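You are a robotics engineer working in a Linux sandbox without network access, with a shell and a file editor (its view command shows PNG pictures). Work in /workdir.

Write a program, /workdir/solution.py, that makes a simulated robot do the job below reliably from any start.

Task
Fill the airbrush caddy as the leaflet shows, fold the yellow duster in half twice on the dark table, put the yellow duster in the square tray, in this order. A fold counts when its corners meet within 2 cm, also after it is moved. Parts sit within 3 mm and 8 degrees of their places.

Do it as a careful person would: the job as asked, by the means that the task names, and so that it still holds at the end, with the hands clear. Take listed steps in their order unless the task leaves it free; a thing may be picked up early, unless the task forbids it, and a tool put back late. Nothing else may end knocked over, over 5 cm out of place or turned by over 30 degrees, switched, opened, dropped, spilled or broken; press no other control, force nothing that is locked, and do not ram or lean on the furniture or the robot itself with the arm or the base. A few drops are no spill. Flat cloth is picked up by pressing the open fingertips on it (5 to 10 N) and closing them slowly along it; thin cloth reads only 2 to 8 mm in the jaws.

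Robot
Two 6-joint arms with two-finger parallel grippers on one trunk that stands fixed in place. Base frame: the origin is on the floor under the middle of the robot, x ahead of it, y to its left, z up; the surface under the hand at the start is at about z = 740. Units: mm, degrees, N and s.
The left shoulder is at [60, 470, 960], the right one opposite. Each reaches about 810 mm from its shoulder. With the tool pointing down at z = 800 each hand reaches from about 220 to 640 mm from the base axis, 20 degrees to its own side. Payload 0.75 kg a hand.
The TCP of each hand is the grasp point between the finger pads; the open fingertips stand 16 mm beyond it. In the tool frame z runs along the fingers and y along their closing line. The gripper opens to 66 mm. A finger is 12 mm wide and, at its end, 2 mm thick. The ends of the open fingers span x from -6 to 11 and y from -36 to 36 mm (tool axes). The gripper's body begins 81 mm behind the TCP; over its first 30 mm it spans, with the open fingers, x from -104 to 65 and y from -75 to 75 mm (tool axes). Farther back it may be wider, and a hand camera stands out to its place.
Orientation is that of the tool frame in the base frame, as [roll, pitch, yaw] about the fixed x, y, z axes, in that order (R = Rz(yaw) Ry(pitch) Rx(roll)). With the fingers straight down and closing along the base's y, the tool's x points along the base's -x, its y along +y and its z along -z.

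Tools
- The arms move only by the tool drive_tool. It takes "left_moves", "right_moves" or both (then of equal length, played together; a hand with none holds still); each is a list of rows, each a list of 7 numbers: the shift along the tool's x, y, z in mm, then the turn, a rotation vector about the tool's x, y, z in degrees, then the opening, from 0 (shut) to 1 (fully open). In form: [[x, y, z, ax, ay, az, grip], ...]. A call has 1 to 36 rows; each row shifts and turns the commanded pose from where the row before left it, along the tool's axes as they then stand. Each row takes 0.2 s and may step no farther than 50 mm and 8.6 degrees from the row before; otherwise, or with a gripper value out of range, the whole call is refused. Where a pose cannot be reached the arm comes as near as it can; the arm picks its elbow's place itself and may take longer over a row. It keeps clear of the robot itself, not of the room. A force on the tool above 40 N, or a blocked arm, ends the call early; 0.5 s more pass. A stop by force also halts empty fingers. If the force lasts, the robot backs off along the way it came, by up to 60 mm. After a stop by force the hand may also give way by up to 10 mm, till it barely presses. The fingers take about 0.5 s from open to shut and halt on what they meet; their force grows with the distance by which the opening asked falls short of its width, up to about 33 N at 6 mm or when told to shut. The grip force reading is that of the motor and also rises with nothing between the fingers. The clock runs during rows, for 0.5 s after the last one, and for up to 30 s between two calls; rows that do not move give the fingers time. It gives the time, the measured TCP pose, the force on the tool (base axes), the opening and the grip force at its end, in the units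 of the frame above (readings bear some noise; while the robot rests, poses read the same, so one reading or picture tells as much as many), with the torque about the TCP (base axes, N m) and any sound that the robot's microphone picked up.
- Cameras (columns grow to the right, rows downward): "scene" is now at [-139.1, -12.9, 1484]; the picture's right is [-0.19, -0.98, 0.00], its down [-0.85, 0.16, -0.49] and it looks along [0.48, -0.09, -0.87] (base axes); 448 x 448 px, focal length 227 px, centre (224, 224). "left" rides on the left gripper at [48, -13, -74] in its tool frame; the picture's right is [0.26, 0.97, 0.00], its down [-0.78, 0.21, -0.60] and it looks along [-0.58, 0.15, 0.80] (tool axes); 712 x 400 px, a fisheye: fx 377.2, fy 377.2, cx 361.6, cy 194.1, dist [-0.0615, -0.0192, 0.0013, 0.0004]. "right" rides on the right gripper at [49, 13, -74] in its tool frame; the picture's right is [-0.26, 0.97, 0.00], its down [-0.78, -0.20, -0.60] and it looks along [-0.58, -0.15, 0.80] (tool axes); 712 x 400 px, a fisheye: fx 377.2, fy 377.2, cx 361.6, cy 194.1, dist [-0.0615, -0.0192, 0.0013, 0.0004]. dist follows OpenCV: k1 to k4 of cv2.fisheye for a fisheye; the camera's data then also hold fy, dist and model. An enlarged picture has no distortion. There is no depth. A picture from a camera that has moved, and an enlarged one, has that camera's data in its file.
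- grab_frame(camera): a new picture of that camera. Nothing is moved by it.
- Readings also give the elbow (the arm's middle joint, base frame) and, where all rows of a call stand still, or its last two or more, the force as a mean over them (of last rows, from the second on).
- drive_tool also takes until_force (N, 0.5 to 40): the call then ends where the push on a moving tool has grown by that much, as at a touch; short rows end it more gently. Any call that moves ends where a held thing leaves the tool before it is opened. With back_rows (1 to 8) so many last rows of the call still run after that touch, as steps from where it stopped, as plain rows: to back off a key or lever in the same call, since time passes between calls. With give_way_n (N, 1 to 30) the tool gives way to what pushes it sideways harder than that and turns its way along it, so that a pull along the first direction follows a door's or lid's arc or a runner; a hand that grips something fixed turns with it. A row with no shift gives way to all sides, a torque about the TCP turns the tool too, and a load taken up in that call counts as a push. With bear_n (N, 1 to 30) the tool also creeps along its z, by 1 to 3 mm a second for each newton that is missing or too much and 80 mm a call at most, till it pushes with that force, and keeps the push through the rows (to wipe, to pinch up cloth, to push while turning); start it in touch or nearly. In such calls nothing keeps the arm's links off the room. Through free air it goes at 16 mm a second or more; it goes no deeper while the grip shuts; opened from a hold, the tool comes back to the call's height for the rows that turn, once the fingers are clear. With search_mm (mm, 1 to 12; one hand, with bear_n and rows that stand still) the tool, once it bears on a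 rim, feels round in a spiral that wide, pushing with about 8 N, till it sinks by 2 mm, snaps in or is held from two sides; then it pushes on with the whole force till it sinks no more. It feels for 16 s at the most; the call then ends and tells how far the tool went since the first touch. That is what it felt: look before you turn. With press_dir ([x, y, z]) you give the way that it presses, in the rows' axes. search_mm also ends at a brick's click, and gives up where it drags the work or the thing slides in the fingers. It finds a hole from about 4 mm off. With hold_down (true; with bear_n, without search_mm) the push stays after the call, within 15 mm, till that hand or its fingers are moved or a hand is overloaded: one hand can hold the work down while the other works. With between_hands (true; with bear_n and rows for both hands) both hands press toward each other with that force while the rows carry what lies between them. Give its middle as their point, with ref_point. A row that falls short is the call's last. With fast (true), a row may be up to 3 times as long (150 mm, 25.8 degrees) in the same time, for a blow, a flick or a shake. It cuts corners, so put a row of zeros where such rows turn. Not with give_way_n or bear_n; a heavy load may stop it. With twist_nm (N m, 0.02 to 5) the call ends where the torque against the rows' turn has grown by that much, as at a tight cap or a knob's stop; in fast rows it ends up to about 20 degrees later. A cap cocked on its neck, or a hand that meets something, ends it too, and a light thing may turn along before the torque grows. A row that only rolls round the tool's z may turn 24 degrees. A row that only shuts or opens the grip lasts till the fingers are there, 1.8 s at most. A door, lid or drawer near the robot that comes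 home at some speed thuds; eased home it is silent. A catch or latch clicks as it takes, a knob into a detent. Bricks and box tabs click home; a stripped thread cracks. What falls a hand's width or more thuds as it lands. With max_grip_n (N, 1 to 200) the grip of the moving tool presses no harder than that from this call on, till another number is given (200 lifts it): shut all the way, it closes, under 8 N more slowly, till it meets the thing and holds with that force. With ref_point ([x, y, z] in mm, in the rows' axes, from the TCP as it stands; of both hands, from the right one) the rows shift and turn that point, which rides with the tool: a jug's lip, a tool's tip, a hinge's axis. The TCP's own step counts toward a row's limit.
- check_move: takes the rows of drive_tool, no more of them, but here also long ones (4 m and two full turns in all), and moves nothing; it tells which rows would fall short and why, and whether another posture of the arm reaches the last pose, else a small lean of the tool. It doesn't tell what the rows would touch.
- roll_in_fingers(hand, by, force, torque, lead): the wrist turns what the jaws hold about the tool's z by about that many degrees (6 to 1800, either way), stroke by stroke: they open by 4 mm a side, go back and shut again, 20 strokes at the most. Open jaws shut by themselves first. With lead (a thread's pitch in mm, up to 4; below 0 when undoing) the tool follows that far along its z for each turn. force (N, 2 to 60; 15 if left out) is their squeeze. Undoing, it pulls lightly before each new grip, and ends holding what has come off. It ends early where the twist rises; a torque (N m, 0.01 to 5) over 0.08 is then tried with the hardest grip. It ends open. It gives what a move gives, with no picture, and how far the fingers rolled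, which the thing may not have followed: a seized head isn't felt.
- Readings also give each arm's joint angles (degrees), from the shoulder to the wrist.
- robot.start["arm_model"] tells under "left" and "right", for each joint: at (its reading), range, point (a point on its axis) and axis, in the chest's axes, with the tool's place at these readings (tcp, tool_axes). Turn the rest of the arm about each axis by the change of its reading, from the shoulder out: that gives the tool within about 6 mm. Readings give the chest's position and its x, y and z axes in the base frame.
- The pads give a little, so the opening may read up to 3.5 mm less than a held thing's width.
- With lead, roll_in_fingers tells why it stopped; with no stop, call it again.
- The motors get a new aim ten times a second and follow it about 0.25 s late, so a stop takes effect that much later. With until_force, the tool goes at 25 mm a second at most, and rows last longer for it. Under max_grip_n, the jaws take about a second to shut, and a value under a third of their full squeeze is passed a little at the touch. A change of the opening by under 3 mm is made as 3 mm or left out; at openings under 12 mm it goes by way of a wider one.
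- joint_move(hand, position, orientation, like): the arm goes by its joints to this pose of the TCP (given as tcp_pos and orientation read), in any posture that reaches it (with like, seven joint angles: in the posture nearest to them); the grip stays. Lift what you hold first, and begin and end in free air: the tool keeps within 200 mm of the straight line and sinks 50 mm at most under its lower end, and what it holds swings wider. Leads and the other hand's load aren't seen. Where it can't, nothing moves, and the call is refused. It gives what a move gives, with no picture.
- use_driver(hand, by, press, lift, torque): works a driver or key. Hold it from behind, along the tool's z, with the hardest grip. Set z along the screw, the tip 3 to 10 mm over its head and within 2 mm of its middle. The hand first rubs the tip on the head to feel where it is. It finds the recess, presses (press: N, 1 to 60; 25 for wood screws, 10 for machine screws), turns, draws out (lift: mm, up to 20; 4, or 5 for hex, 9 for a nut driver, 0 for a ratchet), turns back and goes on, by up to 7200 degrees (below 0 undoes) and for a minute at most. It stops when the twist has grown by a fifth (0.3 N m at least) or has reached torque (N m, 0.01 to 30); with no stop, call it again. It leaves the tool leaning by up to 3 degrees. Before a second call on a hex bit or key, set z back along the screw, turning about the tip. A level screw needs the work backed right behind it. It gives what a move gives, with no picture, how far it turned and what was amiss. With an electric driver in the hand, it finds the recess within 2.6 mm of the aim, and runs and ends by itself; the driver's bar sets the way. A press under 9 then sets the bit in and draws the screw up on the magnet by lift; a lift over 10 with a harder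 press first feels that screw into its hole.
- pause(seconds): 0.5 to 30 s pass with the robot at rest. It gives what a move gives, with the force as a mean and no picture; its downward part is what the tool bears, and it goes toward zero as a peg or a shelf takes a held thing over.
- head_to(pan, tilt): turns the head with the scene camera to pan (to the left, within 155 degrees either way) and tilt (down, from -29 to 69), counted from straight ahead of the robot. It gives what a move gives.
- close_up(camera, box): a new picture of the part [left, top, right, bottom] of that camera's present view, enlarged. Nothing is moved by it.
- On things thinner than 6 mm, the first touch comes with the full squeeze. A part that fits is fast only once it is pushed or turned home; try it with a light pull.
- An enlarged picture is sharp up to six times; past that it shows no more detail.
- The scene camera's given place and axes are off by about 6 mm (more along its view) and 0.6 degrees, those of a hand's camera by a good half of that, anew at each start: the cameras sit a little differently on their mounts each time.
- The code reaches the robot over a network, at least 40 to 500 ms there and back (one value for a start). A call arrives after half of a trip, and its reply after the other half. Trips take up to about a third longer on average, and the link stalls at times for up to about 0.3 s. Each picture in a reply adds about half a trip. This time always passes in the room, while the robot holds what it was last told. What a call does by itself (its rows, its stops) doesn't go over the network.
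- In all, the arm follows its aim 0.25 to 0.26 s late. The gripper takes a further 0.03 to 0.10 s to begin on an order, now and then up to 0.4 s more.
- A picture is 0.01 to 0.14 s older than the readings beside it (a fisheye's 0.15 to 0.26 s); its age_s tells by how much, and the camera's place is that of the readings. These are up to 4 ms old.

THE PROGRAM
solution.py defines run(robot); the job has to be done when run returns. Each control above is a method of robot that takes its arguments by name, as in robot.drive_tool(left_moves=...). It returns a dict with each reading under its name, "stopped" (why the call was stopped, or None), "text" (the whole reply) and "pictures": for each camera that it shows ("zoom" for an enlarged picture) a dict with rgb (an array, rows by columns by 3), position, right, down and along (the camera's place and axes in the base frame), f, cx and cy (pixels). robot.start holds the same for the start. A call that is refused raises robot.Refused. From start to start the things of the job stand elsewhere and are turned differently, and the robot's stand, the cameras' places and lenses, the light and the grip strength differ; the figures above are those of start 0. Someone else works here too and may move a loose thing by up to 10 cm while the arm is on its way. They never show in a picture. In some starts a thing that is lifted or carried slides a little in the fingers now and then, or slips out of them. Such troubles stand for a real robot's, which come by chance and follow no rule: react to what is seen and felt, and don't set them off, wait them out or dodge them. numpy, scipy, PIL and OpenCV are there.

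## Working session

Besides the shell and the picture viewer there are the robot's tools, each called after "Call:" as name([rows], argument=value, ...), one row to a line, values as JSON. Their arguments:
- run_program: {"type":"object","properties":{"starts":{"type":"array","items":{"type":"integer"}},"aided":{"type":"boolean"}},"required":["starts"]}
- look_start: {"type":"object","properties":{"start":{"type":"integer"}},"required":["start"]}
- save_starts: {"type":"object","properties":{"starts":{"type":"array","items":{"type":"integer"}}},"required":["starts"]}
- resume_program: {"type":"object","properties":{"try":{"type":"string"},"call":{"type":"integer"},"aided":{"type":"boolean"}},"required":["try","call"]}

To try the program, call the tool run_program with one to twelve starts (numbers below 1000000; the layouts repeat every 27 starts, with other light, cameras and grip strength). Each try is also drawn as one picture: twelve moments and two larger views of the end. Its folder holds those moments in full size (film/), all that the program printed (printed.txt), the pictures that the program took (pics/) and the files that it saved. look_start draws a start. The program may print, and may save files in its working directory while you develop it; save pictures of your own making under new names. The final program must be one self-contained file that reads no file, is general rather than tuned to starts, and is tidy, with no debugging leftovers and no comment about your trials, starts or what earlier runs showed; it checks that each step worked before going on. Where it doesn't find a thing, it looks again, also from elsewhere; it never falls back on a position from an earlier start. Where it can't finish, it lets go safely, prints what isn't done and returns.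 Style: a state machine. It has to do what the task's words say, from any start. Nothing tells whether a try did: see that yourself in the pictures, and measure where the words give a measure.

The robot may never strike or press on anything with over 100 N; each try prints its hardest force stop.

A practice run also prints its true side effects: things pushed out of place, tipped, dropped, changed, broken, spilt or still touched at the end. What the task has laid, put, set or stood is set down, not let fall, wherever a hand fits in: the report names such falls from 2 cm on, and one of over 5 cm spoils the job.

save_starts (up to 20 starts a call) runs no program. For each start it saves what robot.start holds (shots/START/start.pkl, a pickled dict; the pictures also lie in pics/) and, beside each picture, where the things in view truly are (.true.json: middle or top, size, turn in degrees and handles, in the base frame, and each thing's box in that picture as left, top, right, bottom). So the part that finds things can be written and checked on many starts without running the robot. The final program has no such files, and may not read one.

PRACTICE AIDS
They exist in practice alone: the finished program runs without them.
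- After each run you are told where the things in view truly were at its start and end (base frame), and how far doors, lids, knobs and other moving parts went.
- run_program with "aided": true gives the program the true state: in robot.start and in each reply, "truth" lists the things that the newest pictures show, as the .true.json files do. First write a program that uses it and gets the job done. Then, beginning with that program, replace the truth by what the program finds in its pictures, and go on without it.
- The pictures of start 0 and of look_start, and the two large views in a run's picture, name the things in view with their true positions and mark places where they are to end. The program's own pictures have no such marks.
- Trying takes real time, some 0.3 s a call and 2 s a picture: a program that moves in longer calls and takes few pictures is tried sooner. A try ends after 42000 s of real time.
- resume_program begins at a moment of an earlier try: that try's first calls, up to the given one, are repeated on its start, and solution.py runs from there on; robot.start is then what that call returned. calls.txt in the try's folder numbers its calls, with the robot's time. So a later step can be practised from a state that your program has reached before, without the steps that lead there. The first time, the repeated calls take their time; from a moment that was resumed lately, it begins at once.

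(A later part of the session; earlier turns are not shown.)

View /workdir/dev/a.png

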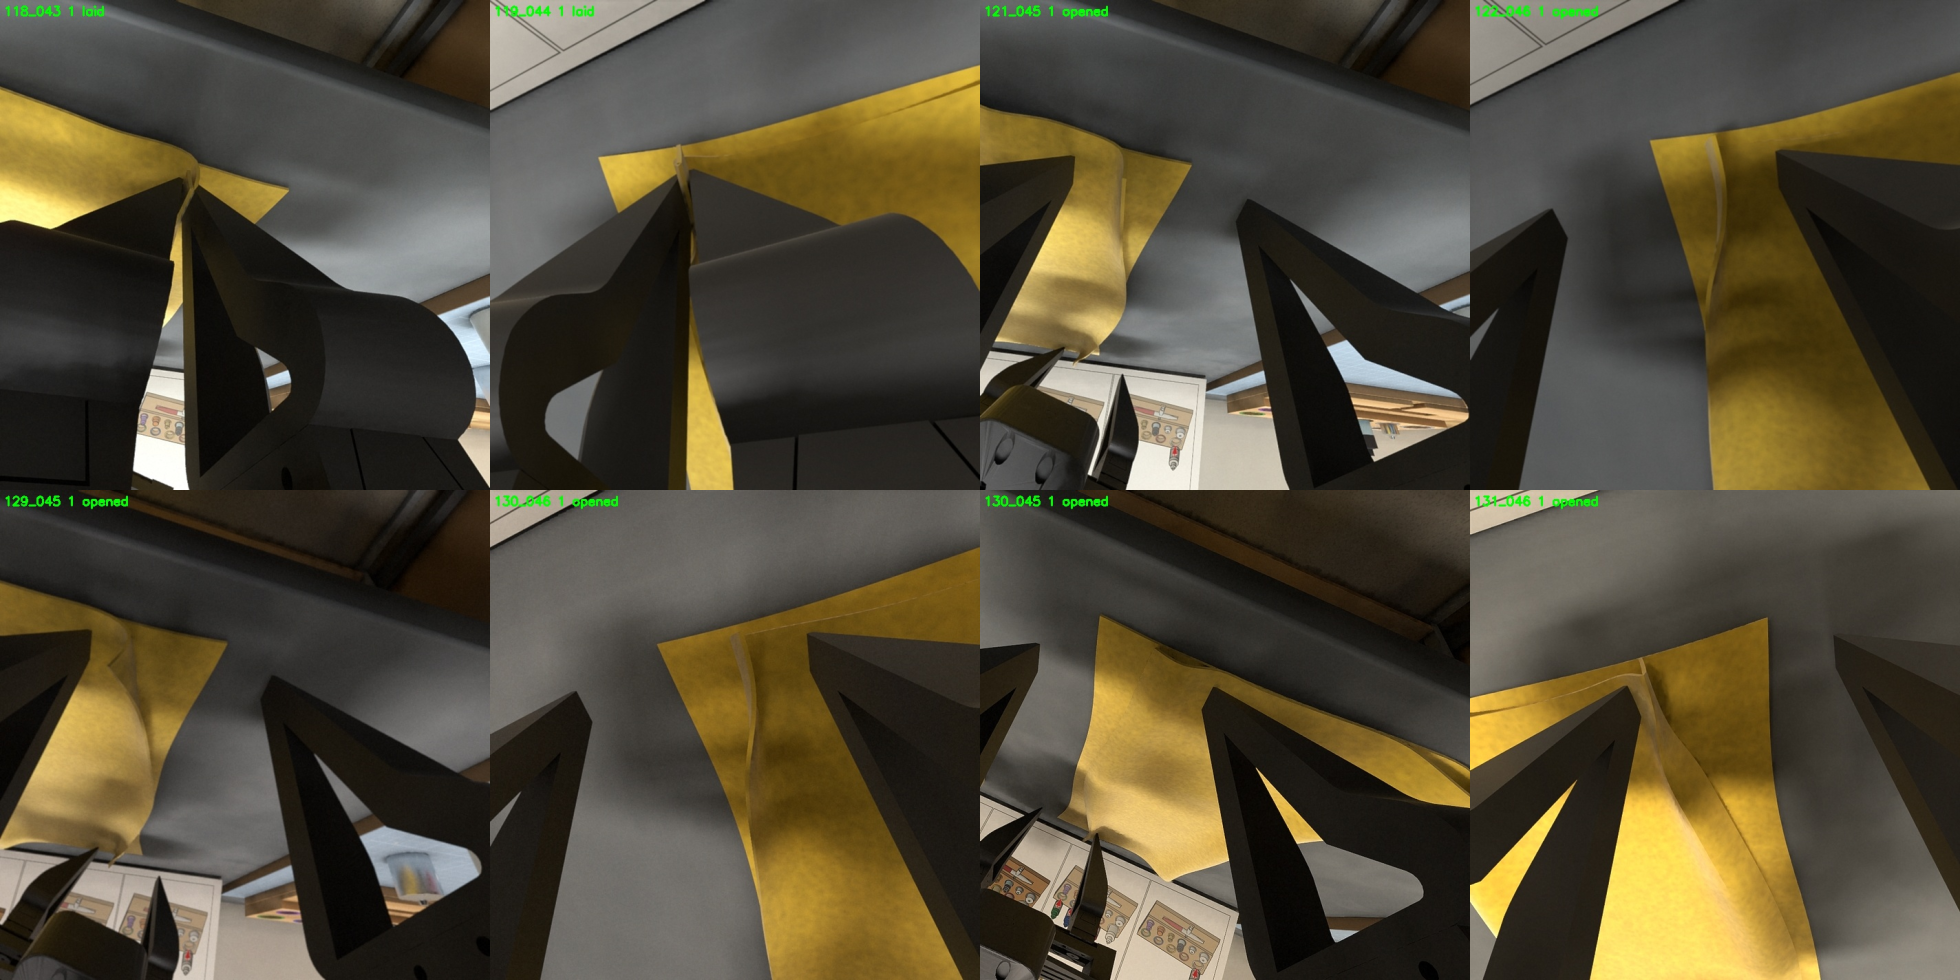

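```bash
cd /workdir; wc -l src/*.py dev/drv/*.py; cat src/70_cloth.py
```

```text
   115 src/10_geometry.py
   300 src/20_shapes.py
   340 src/30_vision.py
   323 src/35_scene.py
   352 src/40_arm.py
   288 src/50_plan.py
   224 src/60_parts.py
   290 src/70_cloth.py
   156 src/80_job.py
    38 dev/drv/aided1.py
    25 dev/drv/c1.py
     8 dev/drv/c2.py
     8 dev/drv/c3.py
    96 dev/drv/c4.py
    96 dev/drv/c5.py
    68 dev/drv/c6.py
    33 dev/drv/c7.py
     1 dev/drv/none.py
    20 dev/drv/steps.py
    38 dev/drv/util.py
  2819 total


# ------------------------------------------------------ handling the duster

TIP = np.array([3.5, 0, Fingers.TIP])       # the middle of the fingertips
P = dict(force=3, gap=5, opening=(0, 38, 44, 0, 48), tilt=(0, 1, 4, 0, 8), inset=(0, 13, 17, 0, 0), short=(0, 8, 8, 0, 8), follow=1, sweep=1, flip=False, stow=1)  # dev
def probe(tag, arms=(), points=None): pass  # dev


def tips_at(rotation, point):
    """Tool poses that have the fingertips at a point, for a rotation or a stack of them."""
    T = np.tile(np.eye(4), rotation.shape[:-2] + (1, 1))
    T[..., :3, :3], T[..., :3, 3] = rotation, point - rotation @ TIP
    return T


def tips(arm):
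    return carry(arm.T, TIP)


def at_height(points, height):
    """Points moved to a height over the table."""
    return points * (1, 1, 0) + Z * (TABLE_Z + height)


class Pinch:
    """One or two hands that hold an edge of the duster. Their fingers close along `ahead`, the way that the
    edge faces; `sides` tells for each hand whether its camera is to the left (1) or to the right (-1) of that.
    Points are rows, one for each hand."""
    LEANS = np.arange(-48, 49, 4.0)

    def __init__(self, world, sides, ahead, leans, layers):
        self.world, self.arms, self.sides, self.ahead = world, list(sides), np.array(list(sides.values())), ahead
        self.attitudes, self.leans, self.layers = None, np.array(leans, float), layers
        self.opening, self.tilt, self.inset = P['opening'][layers], P['tilt'][layers], P['inset'][layers]
        self.tab = self.opening - P['gap'] - 3      # how much of the cloth is in the fingers
        self.onward = Z * 35        # how much farther the hands have to be able to go from a stance

    @property
    def across(self):
        return np.cross(Z, self.ahead)

    @property
    def outward(self):
        return np.outer(self.sides, self.across)

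    @property
    def poses(self):
        return np.array([arm.T for arm in self.arms])

    @property
    def points(self):
        return np.array([tips(arm) for arm in self.arms])

    def reverse(self):
        """Call the opposite direction ahead."""
        self.ahead, self.attitudes, self.sides, self.leans = -self.ahead, -self.attitudes, -self.sides, -self.leans

    def stance(self, points, tilt=0, play=20):
        """Tool poses with the fingertips at the points: in reach, clear of each other and near to the last ones.
        They may lean sideways, and differ by about `play` from the wished tilt, which puts the wrist ahead."""
        attitudes = np.array(list(itertools.product(self.LEANS, self.LEANS if play else [tilt])))
        rotations = turn(Z * bearing(self.ahead)) @ hinge(Y, attitudes[:, 1]) @ hinge(X, attitudes[:, 0])
        ranked = []
        for index, (arm, point) in enumerate(zip(self.arms, points)):
            poses = tips_at(rotations @ pointing(-90 * self.sides[index]), point)
            cost = (((attitudes - (self.leans[index], tilt)) / (12, play or 1)) ** 2).sum(1)
            cost += posture_cost(arm, poses) + posture_cost(arm, shifted(poses, self.onward))
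            if self.attitudes is not None:
                cost += (((attitudes - self.attitudes[index]) / 20) ** 2).sum(1)
            order, cloud = np.argsort(cost)[:min(150, np.isfinite(cost).sum())], hand_cloud(arm, max(arm.opening, 10))
            if len(order):
                gap = self.world.clearance(shifted(poses[order], Z * 6), cloud, off_walls=8)
                cost[order] += np.maximum(8 - gap, 0) ** 2 / 8
                order = order[gap > 2.5]
            ranked.append([(cost[k], attitudes[k], poses[k], carry(poses[k], cloud)) for k in order])
        for choice in sorted(itertools.product(*ranked), key=lambda choice: sum(option[0] for option in choice))[:3000]:
            _, attitudes, poses, clouds = zip(*choice)
            if len(clouds) == 1 or cKDTree(clouds[0]).query(clouds[1], distance_upper_bound=22)[0].min() > 22:
                self.attitudes = np.array(attitudes)
                return np.array(poses)
        raise Trouble('the hands do not reach the duster')

    def through(self, stances, pace=0.4, opening=None):
        """Take the hands through stances, without a halt between them."""
        tip = pose(position=TIP)
        ways = np.array([self.poses, *stances]).swapaxes(0, 1) @ tip
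        twists = np.array([list(map(twist_between, way, way[1:])) for way in ways])
        marks = np.r_[0, np.cumsum(np.maximum(norm(twists[..., :3]) / 45, norm(twists[..., 3:]) / 8).max(0) + 0.01)]
        shares = np.interp(eased(int(2 + 1.5 * marks[-1] / pace)) * marks[-1], marks, np.arange(len(marks)))
        legs = np.minimum(shares.astype(int), len(stances) - 1)
        drive({arm: arm.route(np.array([twisted(way[leg], twist[leg] * (share - leg)) for leg, share in zip(legs, shares)]) @ inverse(tip))
               for arm, way, twist in zip(self.arms, ways, twists)}, opening, False)
        note('through', self.attitudes.ravel(), *[np.r_[tips(arm) - way[-1, :3, 3], arm.opening] for arm, way in zip(self.arms, ways)])  # dev

    def way_to(self, start, end, turned=0, play=20):
        """Stances from one set of points to another, whose line and the fingers turn by an angle on the way."""
        count = int(max(norm(end - start).max() / 45, abs(turned) / 12)) + 1
        stances, spokes = [], start - start.mean(0)
        rest = end - start.mean(0) - spokes @ turn(Z * turned).T
        for share in np.arange(1, count + 1) / count:
            self.ahead = turn(Z * turned / count) @ self.ahead
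            stances.append(self.stance(start.mean(0) + spokes @ turn(Z * turned * share).T + rest * share, play=play))
        return stances

    def go(self, *waypoints, turned=0, play=20, pace=0.4):
        """Take the fingertips through sets of points; on the last leg they turn by an angle."""
        stops = [self.points, *waypoints]
        self.through([stance for start, end in zip(stops, waypoints)
                      for stance in self.way_to(start, end, turned * (end is waypoints[-1]), play)], pace)
        self.check_hold()

    def check_hold(self):
        if min(arm.opening for arm in self.arms) < 0.4:
            raise Trouble('the duster is not in the fingers')

    def standing(self, T, point, opening):
        """A tool pose, shifted so that the fingertip ahead stands on the table with its inner edge at a point."""
        side = np.sign(T[:3, 1] @ self.ahead)
        T = tips_at(T[:3, :3], point - T[:3, 1] * side * opening / 2)
        sole = carry(T, [(x, side * (opening / 2 + y), Fingers.TIP) for x in (-2, 9) for y in (0, 2)])
        return shifted(T, Z * (TABLE_Z - sole[:, 2].min()))

    def footing(self, edges):
        """Tool poses with the open fingers astride points of the edge, the one ahead just outside of it."""
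        middles = at_height(edges + self.ahead * (P['gap'] - self.opening / 2), 2 + self.opening / 2 * np.sin(self.tilt * RAD))
        return np.array([self.standing(T, edge + self.ahead * P['gap'], self.opening)
                         for T, edge in zip(self.stance(middles, self.tilt, 0), edges)])

    def edge_seen(self, arm, edge, outward):
        """Where exactly to take the edge, as the hand camera sees it."""
        edge = at_height(edge, self.layers)
        view = arm.look(frame_at(edge, 40))
        before = edge  # dev
        if self.inset:
            edge = cloth_corner(view, edge + outward * self.inset, self.ahead + outward) - outward * self.inset
        offsets = cloth_rim(view, edge) - edge
        beyond = (offsets @ self.ahead)[abs(offsets @ outward) < 9].max(initial=-99)
        mark(view, 'edge', [before, edge, edge + self.ahead * beyond]); note('edge', arm.name, edge + self.ahead * beyond - before)  # dev
        if abs(beyond) > 30:
            raise Trouble("the duster's edge is not where it was seen")
        return edge + self.ahead * beyond

    def take(self, points):
        """Pinch the edge at points, or just inside of them where they are corners, and lift it a little."""
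        edges = points - self.outward * self.inset
        footing = self.footing(edges)
        for arm, T in zip(self.arms, shifted(footing, self.outward * 14 - footing[:, :3, 2] * 40)):
            travel(self.world, arm, T, arm.WIDEST)
        edges = np.array([self.edge_seen(*each) for each in zip(self.arms, edges, self.outward)])
        over = shifted(self.footing(edges), Z * (8 + self.layers))
        self.through([shifted(over, Z)], 0.3, self.opening)
        for arm, T in zip(self.arms, over):
            arm.settle(T, TIP, 1.0, 2)
        self.leans, self.span = self.attitudes[:, 0], norm(edges[0] - edges[-1])
        probe('before', self.arms[:1], dict(edges=edges))  # dev
        self.scoop(edges + self.ahead * P['gap'])
        self.through([shifted(self.poses, Z * 20)], 0.15, 0)
        probe('held', self.arms)  # dev
        self.onward = Z * 5
        self.check_hold()

    def pressing(self, arm, poses):
        return arm.route(np.array(poses)) + arm.spring(-Z * P['force'], poses[-1])

    def scoop(self, starts):
        """Press the fingertips down and close them slowly; the one ahead goes the whole way and raises the edge."""
        widths = np.r_[np.linspace(self.opening, 0, int(self.opening / 3.3) + 1), 0, 0]
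        poses = {arm: [self.standing(arm.T, start - self.ahead * (self.opening - max(width, 3)), width) for width in widths]
                 for arm, start in zip(self.arms, starts)}
        row = 0
        for _ in range(3):
            drive({arm: np.vstack([arm.route(straight(arm.T, poses[arm][row], count=3)), self.pressing(arm, poses[arm][row:row + 1])])
                   for arm in self.arms}, free=False, max_grip_n=200)
            note('press', *[np.r_[tips(arm) - carry(poses[arm][row], TIP), arm.read('wrist_force')] for arm in self.arms])  # dev
            if not drive({arm: self.pressing(arm, poses[arm][row + 1:]) for arm in self.arms}, widths[row + 1:], False, True):
                break
            row = min(np.argmax(widths < min(arm.opening for arm in self.arms) + 1), len(widths) - 2)
        note('closed', *[np.r_[tips(arm) - carry(poses[arm][-1], TIP), arm.read('wrist_force'), arm.opening, arm.read('grasp_force')] for arm in self.arms])  # dev

    def over(self, corners, short, height):
        """Where the fingertips are when the held corners are a little short of others, with the edge not strained."""
        points = at_height(corners - self.outward * self.inset - self.ahead * (self.tab - P['short'][self.layers] + short), height)
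        spokes = points - points.mean(0)
        return points.mean(0) + spokes * min(self.span / 2 / norm(spokes[0]), 1)

    def corners_seen(self, corners):
        """The corners that lie ahead, as far as the hand cameras see them."""
        corners = at_height(corners, self.layers)
        for index, (arm, outward) in enumerate(zip(self.arms, self.outward)):
            view = arm.look(frame_at(corners[index], 45))
            before = corners[index].copy()  # dev
            try:
                corners[index] = cloth_corner(view, corners[index], self.ahead + outward)
            except Trouble:
                note('corner not seen', arm.name)  # dev
                pass
            mark(view, 'corner', [before, corners[index]]); note('corner', arm.name, corners[index], corners[index] - before)  # dev
        return corners

    def lay_on(self, corners):
        """Bring the held corners down on the ones that lie ahead, and let go."""
        thickness = 4 * self.layers
        for short, height in ((50, 45), (16, 10)):
            self.go(self.over(corners, short, thickness + height), play=12, pace=0.3)
            corners, self.onward = self.corners_seen(corners), self.ahead * (28 + self.tab) + Z * 10
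        self.go(self.over(corners, 0, thickness + 4), play=8, pace=0.15)
        probe('laid', self.arms, dict(corners=corners))  # dev
        self.let_go()

    def let_go(self):
        """Open the fingers wide, smooth out the kink that they leave, and draw them back."""
        widths, poses = np.linspace(8, 60, 6), self.poses
        ways = [np.array([shifted(T, (Z * abs(T[2, 1]) + self.ahead * P['follow']) * (width - 4) / 2) for width in widths]) for T in poses]
        drive({arm: arm.route(way) for arm, way in zip(self.arms, ways)}, widths, False)
        probe('opened', self.arms)  # dev
        if P['sweep'] and self.layers < 4:
            self.through([shifted(self.poses, self.ahead * (self.tab + 28 * (1 - P['follow'])))], 0.2)
            probe('swept', self.arms)  # dev
        self.onward, up = Z * 5, self.points + Z * 50
        self.go(up, up + Z * 30 + [Y * 70 * arm.side for arm in self.arms], play=8)


def fold_once(job):
    """Take the duster up by its near edge, turn it, lay half of it down and the other half on that."""
    world, (left, right) = job.world, job.arms
    near_right, far_right, far_left, near_left = world.duster.corners
    span = (near_right + near_left - far_right - far_left) / 2
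    length, width = norm(span), norm(near_left - near_right)
    lowest, highest = world.tray.middle[1] + 125 + length / 4, world.caddy.T[1, 3] - 170 - length / 4
    middle = np.array([world.caddy.T[0, 3] - 275 + width / 2, np.clip(-80 if P['flip'] else -30, lowest, highest), 0])
    pinch = Pinch(world, {left: -1, right: 1}, unit(span), (20, 4), 1)
    pinch.take(np.array([near_left, near_right]))

    hang, final = length - pinch.tab, Y if P['flip'] else -Y
    spokes, edge = np.outer((-1, 1), X) * (pinch.span / 2 - 2), middle + final * length / 4
    start, turned = pinch.points, wrap(-90 - bearing(pinch.ahead))
    high = at_height(edge + final * 25, hang + 26)
    pinch.go(at_height(start, 110), high - X * 50 + spokes @ turn(-Z * turned).T, high + spokes, turned=turned)
    probe('turned')  # dev
    pinch.go(at_height(edge - final * 12 + spokes, hang - 14), at_height(edge - final * (length / 2 - 5) + spokes, length / 2 - 8), pace=0.3)
    if P['flip']:
        pinch.reverse()
    corners = at_height(edge + pinch.outward * width / 2, 1)
    view = job.head.glance(np.vstack([frame_at(corner, 60) for corner in corners]))
    before = corners.copy()  # dev
    try:
        corners = np.array([cloth_corner(view, corner, final + outward, 60) for corner, outward in zip(corners, pinch.outward)])
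    except Trouble:
        note('corners not seen')  # dev
        pass
    mark(view, 'half down', [*before, *corners]); probe('half down', (), dict(corners=corners)); note('corners', corners.ravel(), (corners - before).ravel())  # dev
    pinch.lay_on(corners)


def fold_again(job):
    """Turn the near end of the halved duster over onto its far end."""
    world, (left, right) = job.world, job.arms
    near_right, far_right, far_left, near_left = world.duster.corners
    span = (near_right + near_left - far_right - far_left) / 2
    pinch = Pinch(world, {left: -1, right: 1}, unit(span), (28, -20), 2)
    pinch.take(np.array([near_left, near_right]))
    pinch.reverse()
    height = norm(span) / 2 - 8
    pinch.go(at_height(pinch.points, height), pace=0.3)
    probe('risen')  # dev
    pinch.lay_on(np.array([far_left, far_right]) - pinch.ahead * (height - 62))


def stow(job):
    """Take the folded duster by a fold and lay it in the tray."""
    world, arm, tray = job.world, job.arms[1], job.world.tray
    near_right, far_right, far_left, near_left = world.duster.corners
    ends = np.array([near_right, near_left] if P['stow'] == 1 else [near_right, far_right])
    span = 2 * (ends.mean(0) - world.duster.corners.mean(0))
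    pinch = Pinch(world, {arm: 1 if P['stow'] == 1 else -1}, unit(span), (0,), 4)
    pinch.take(world.duster.edge_near(ends.mean(0), unit(span))[None])
    hang, turned = norm(span) - pinch.tab, (bearing(tray.T[:3, 0]) - bearing(span) + 45) % 90 - 45
    ahead = turn(Z * turned) @ pinch.ahead
    goal = at_height(tray.middle + ahead * (norm(span) / 2 - pinch.tab + 12), Tray.FLOOR + 12)[None]
    if P['stow'] == 1:
        pinch.go(at_height(pinch.points - pinch.ahead * 30, hang + 40), at_height(goal - ahead * (hang + 20), hang + 40), turned=turned)
        probe('over tray')  # dev
        pinch.go(at_height(goal - ahead * (hang - 15), hang - 5), goal, play=12, pace=0.3)
    else:
        pinch.go(at_height(pinch.points, 45), at_height(goal - ahead * 60, 45), turned=turned, pace=0.3)
        probe('over tray')  # dev
        pinch.go(goal, play=12, pace=0.25)
    probe('laid', pinch.arms)  # dev
    pinch.let_go()
```

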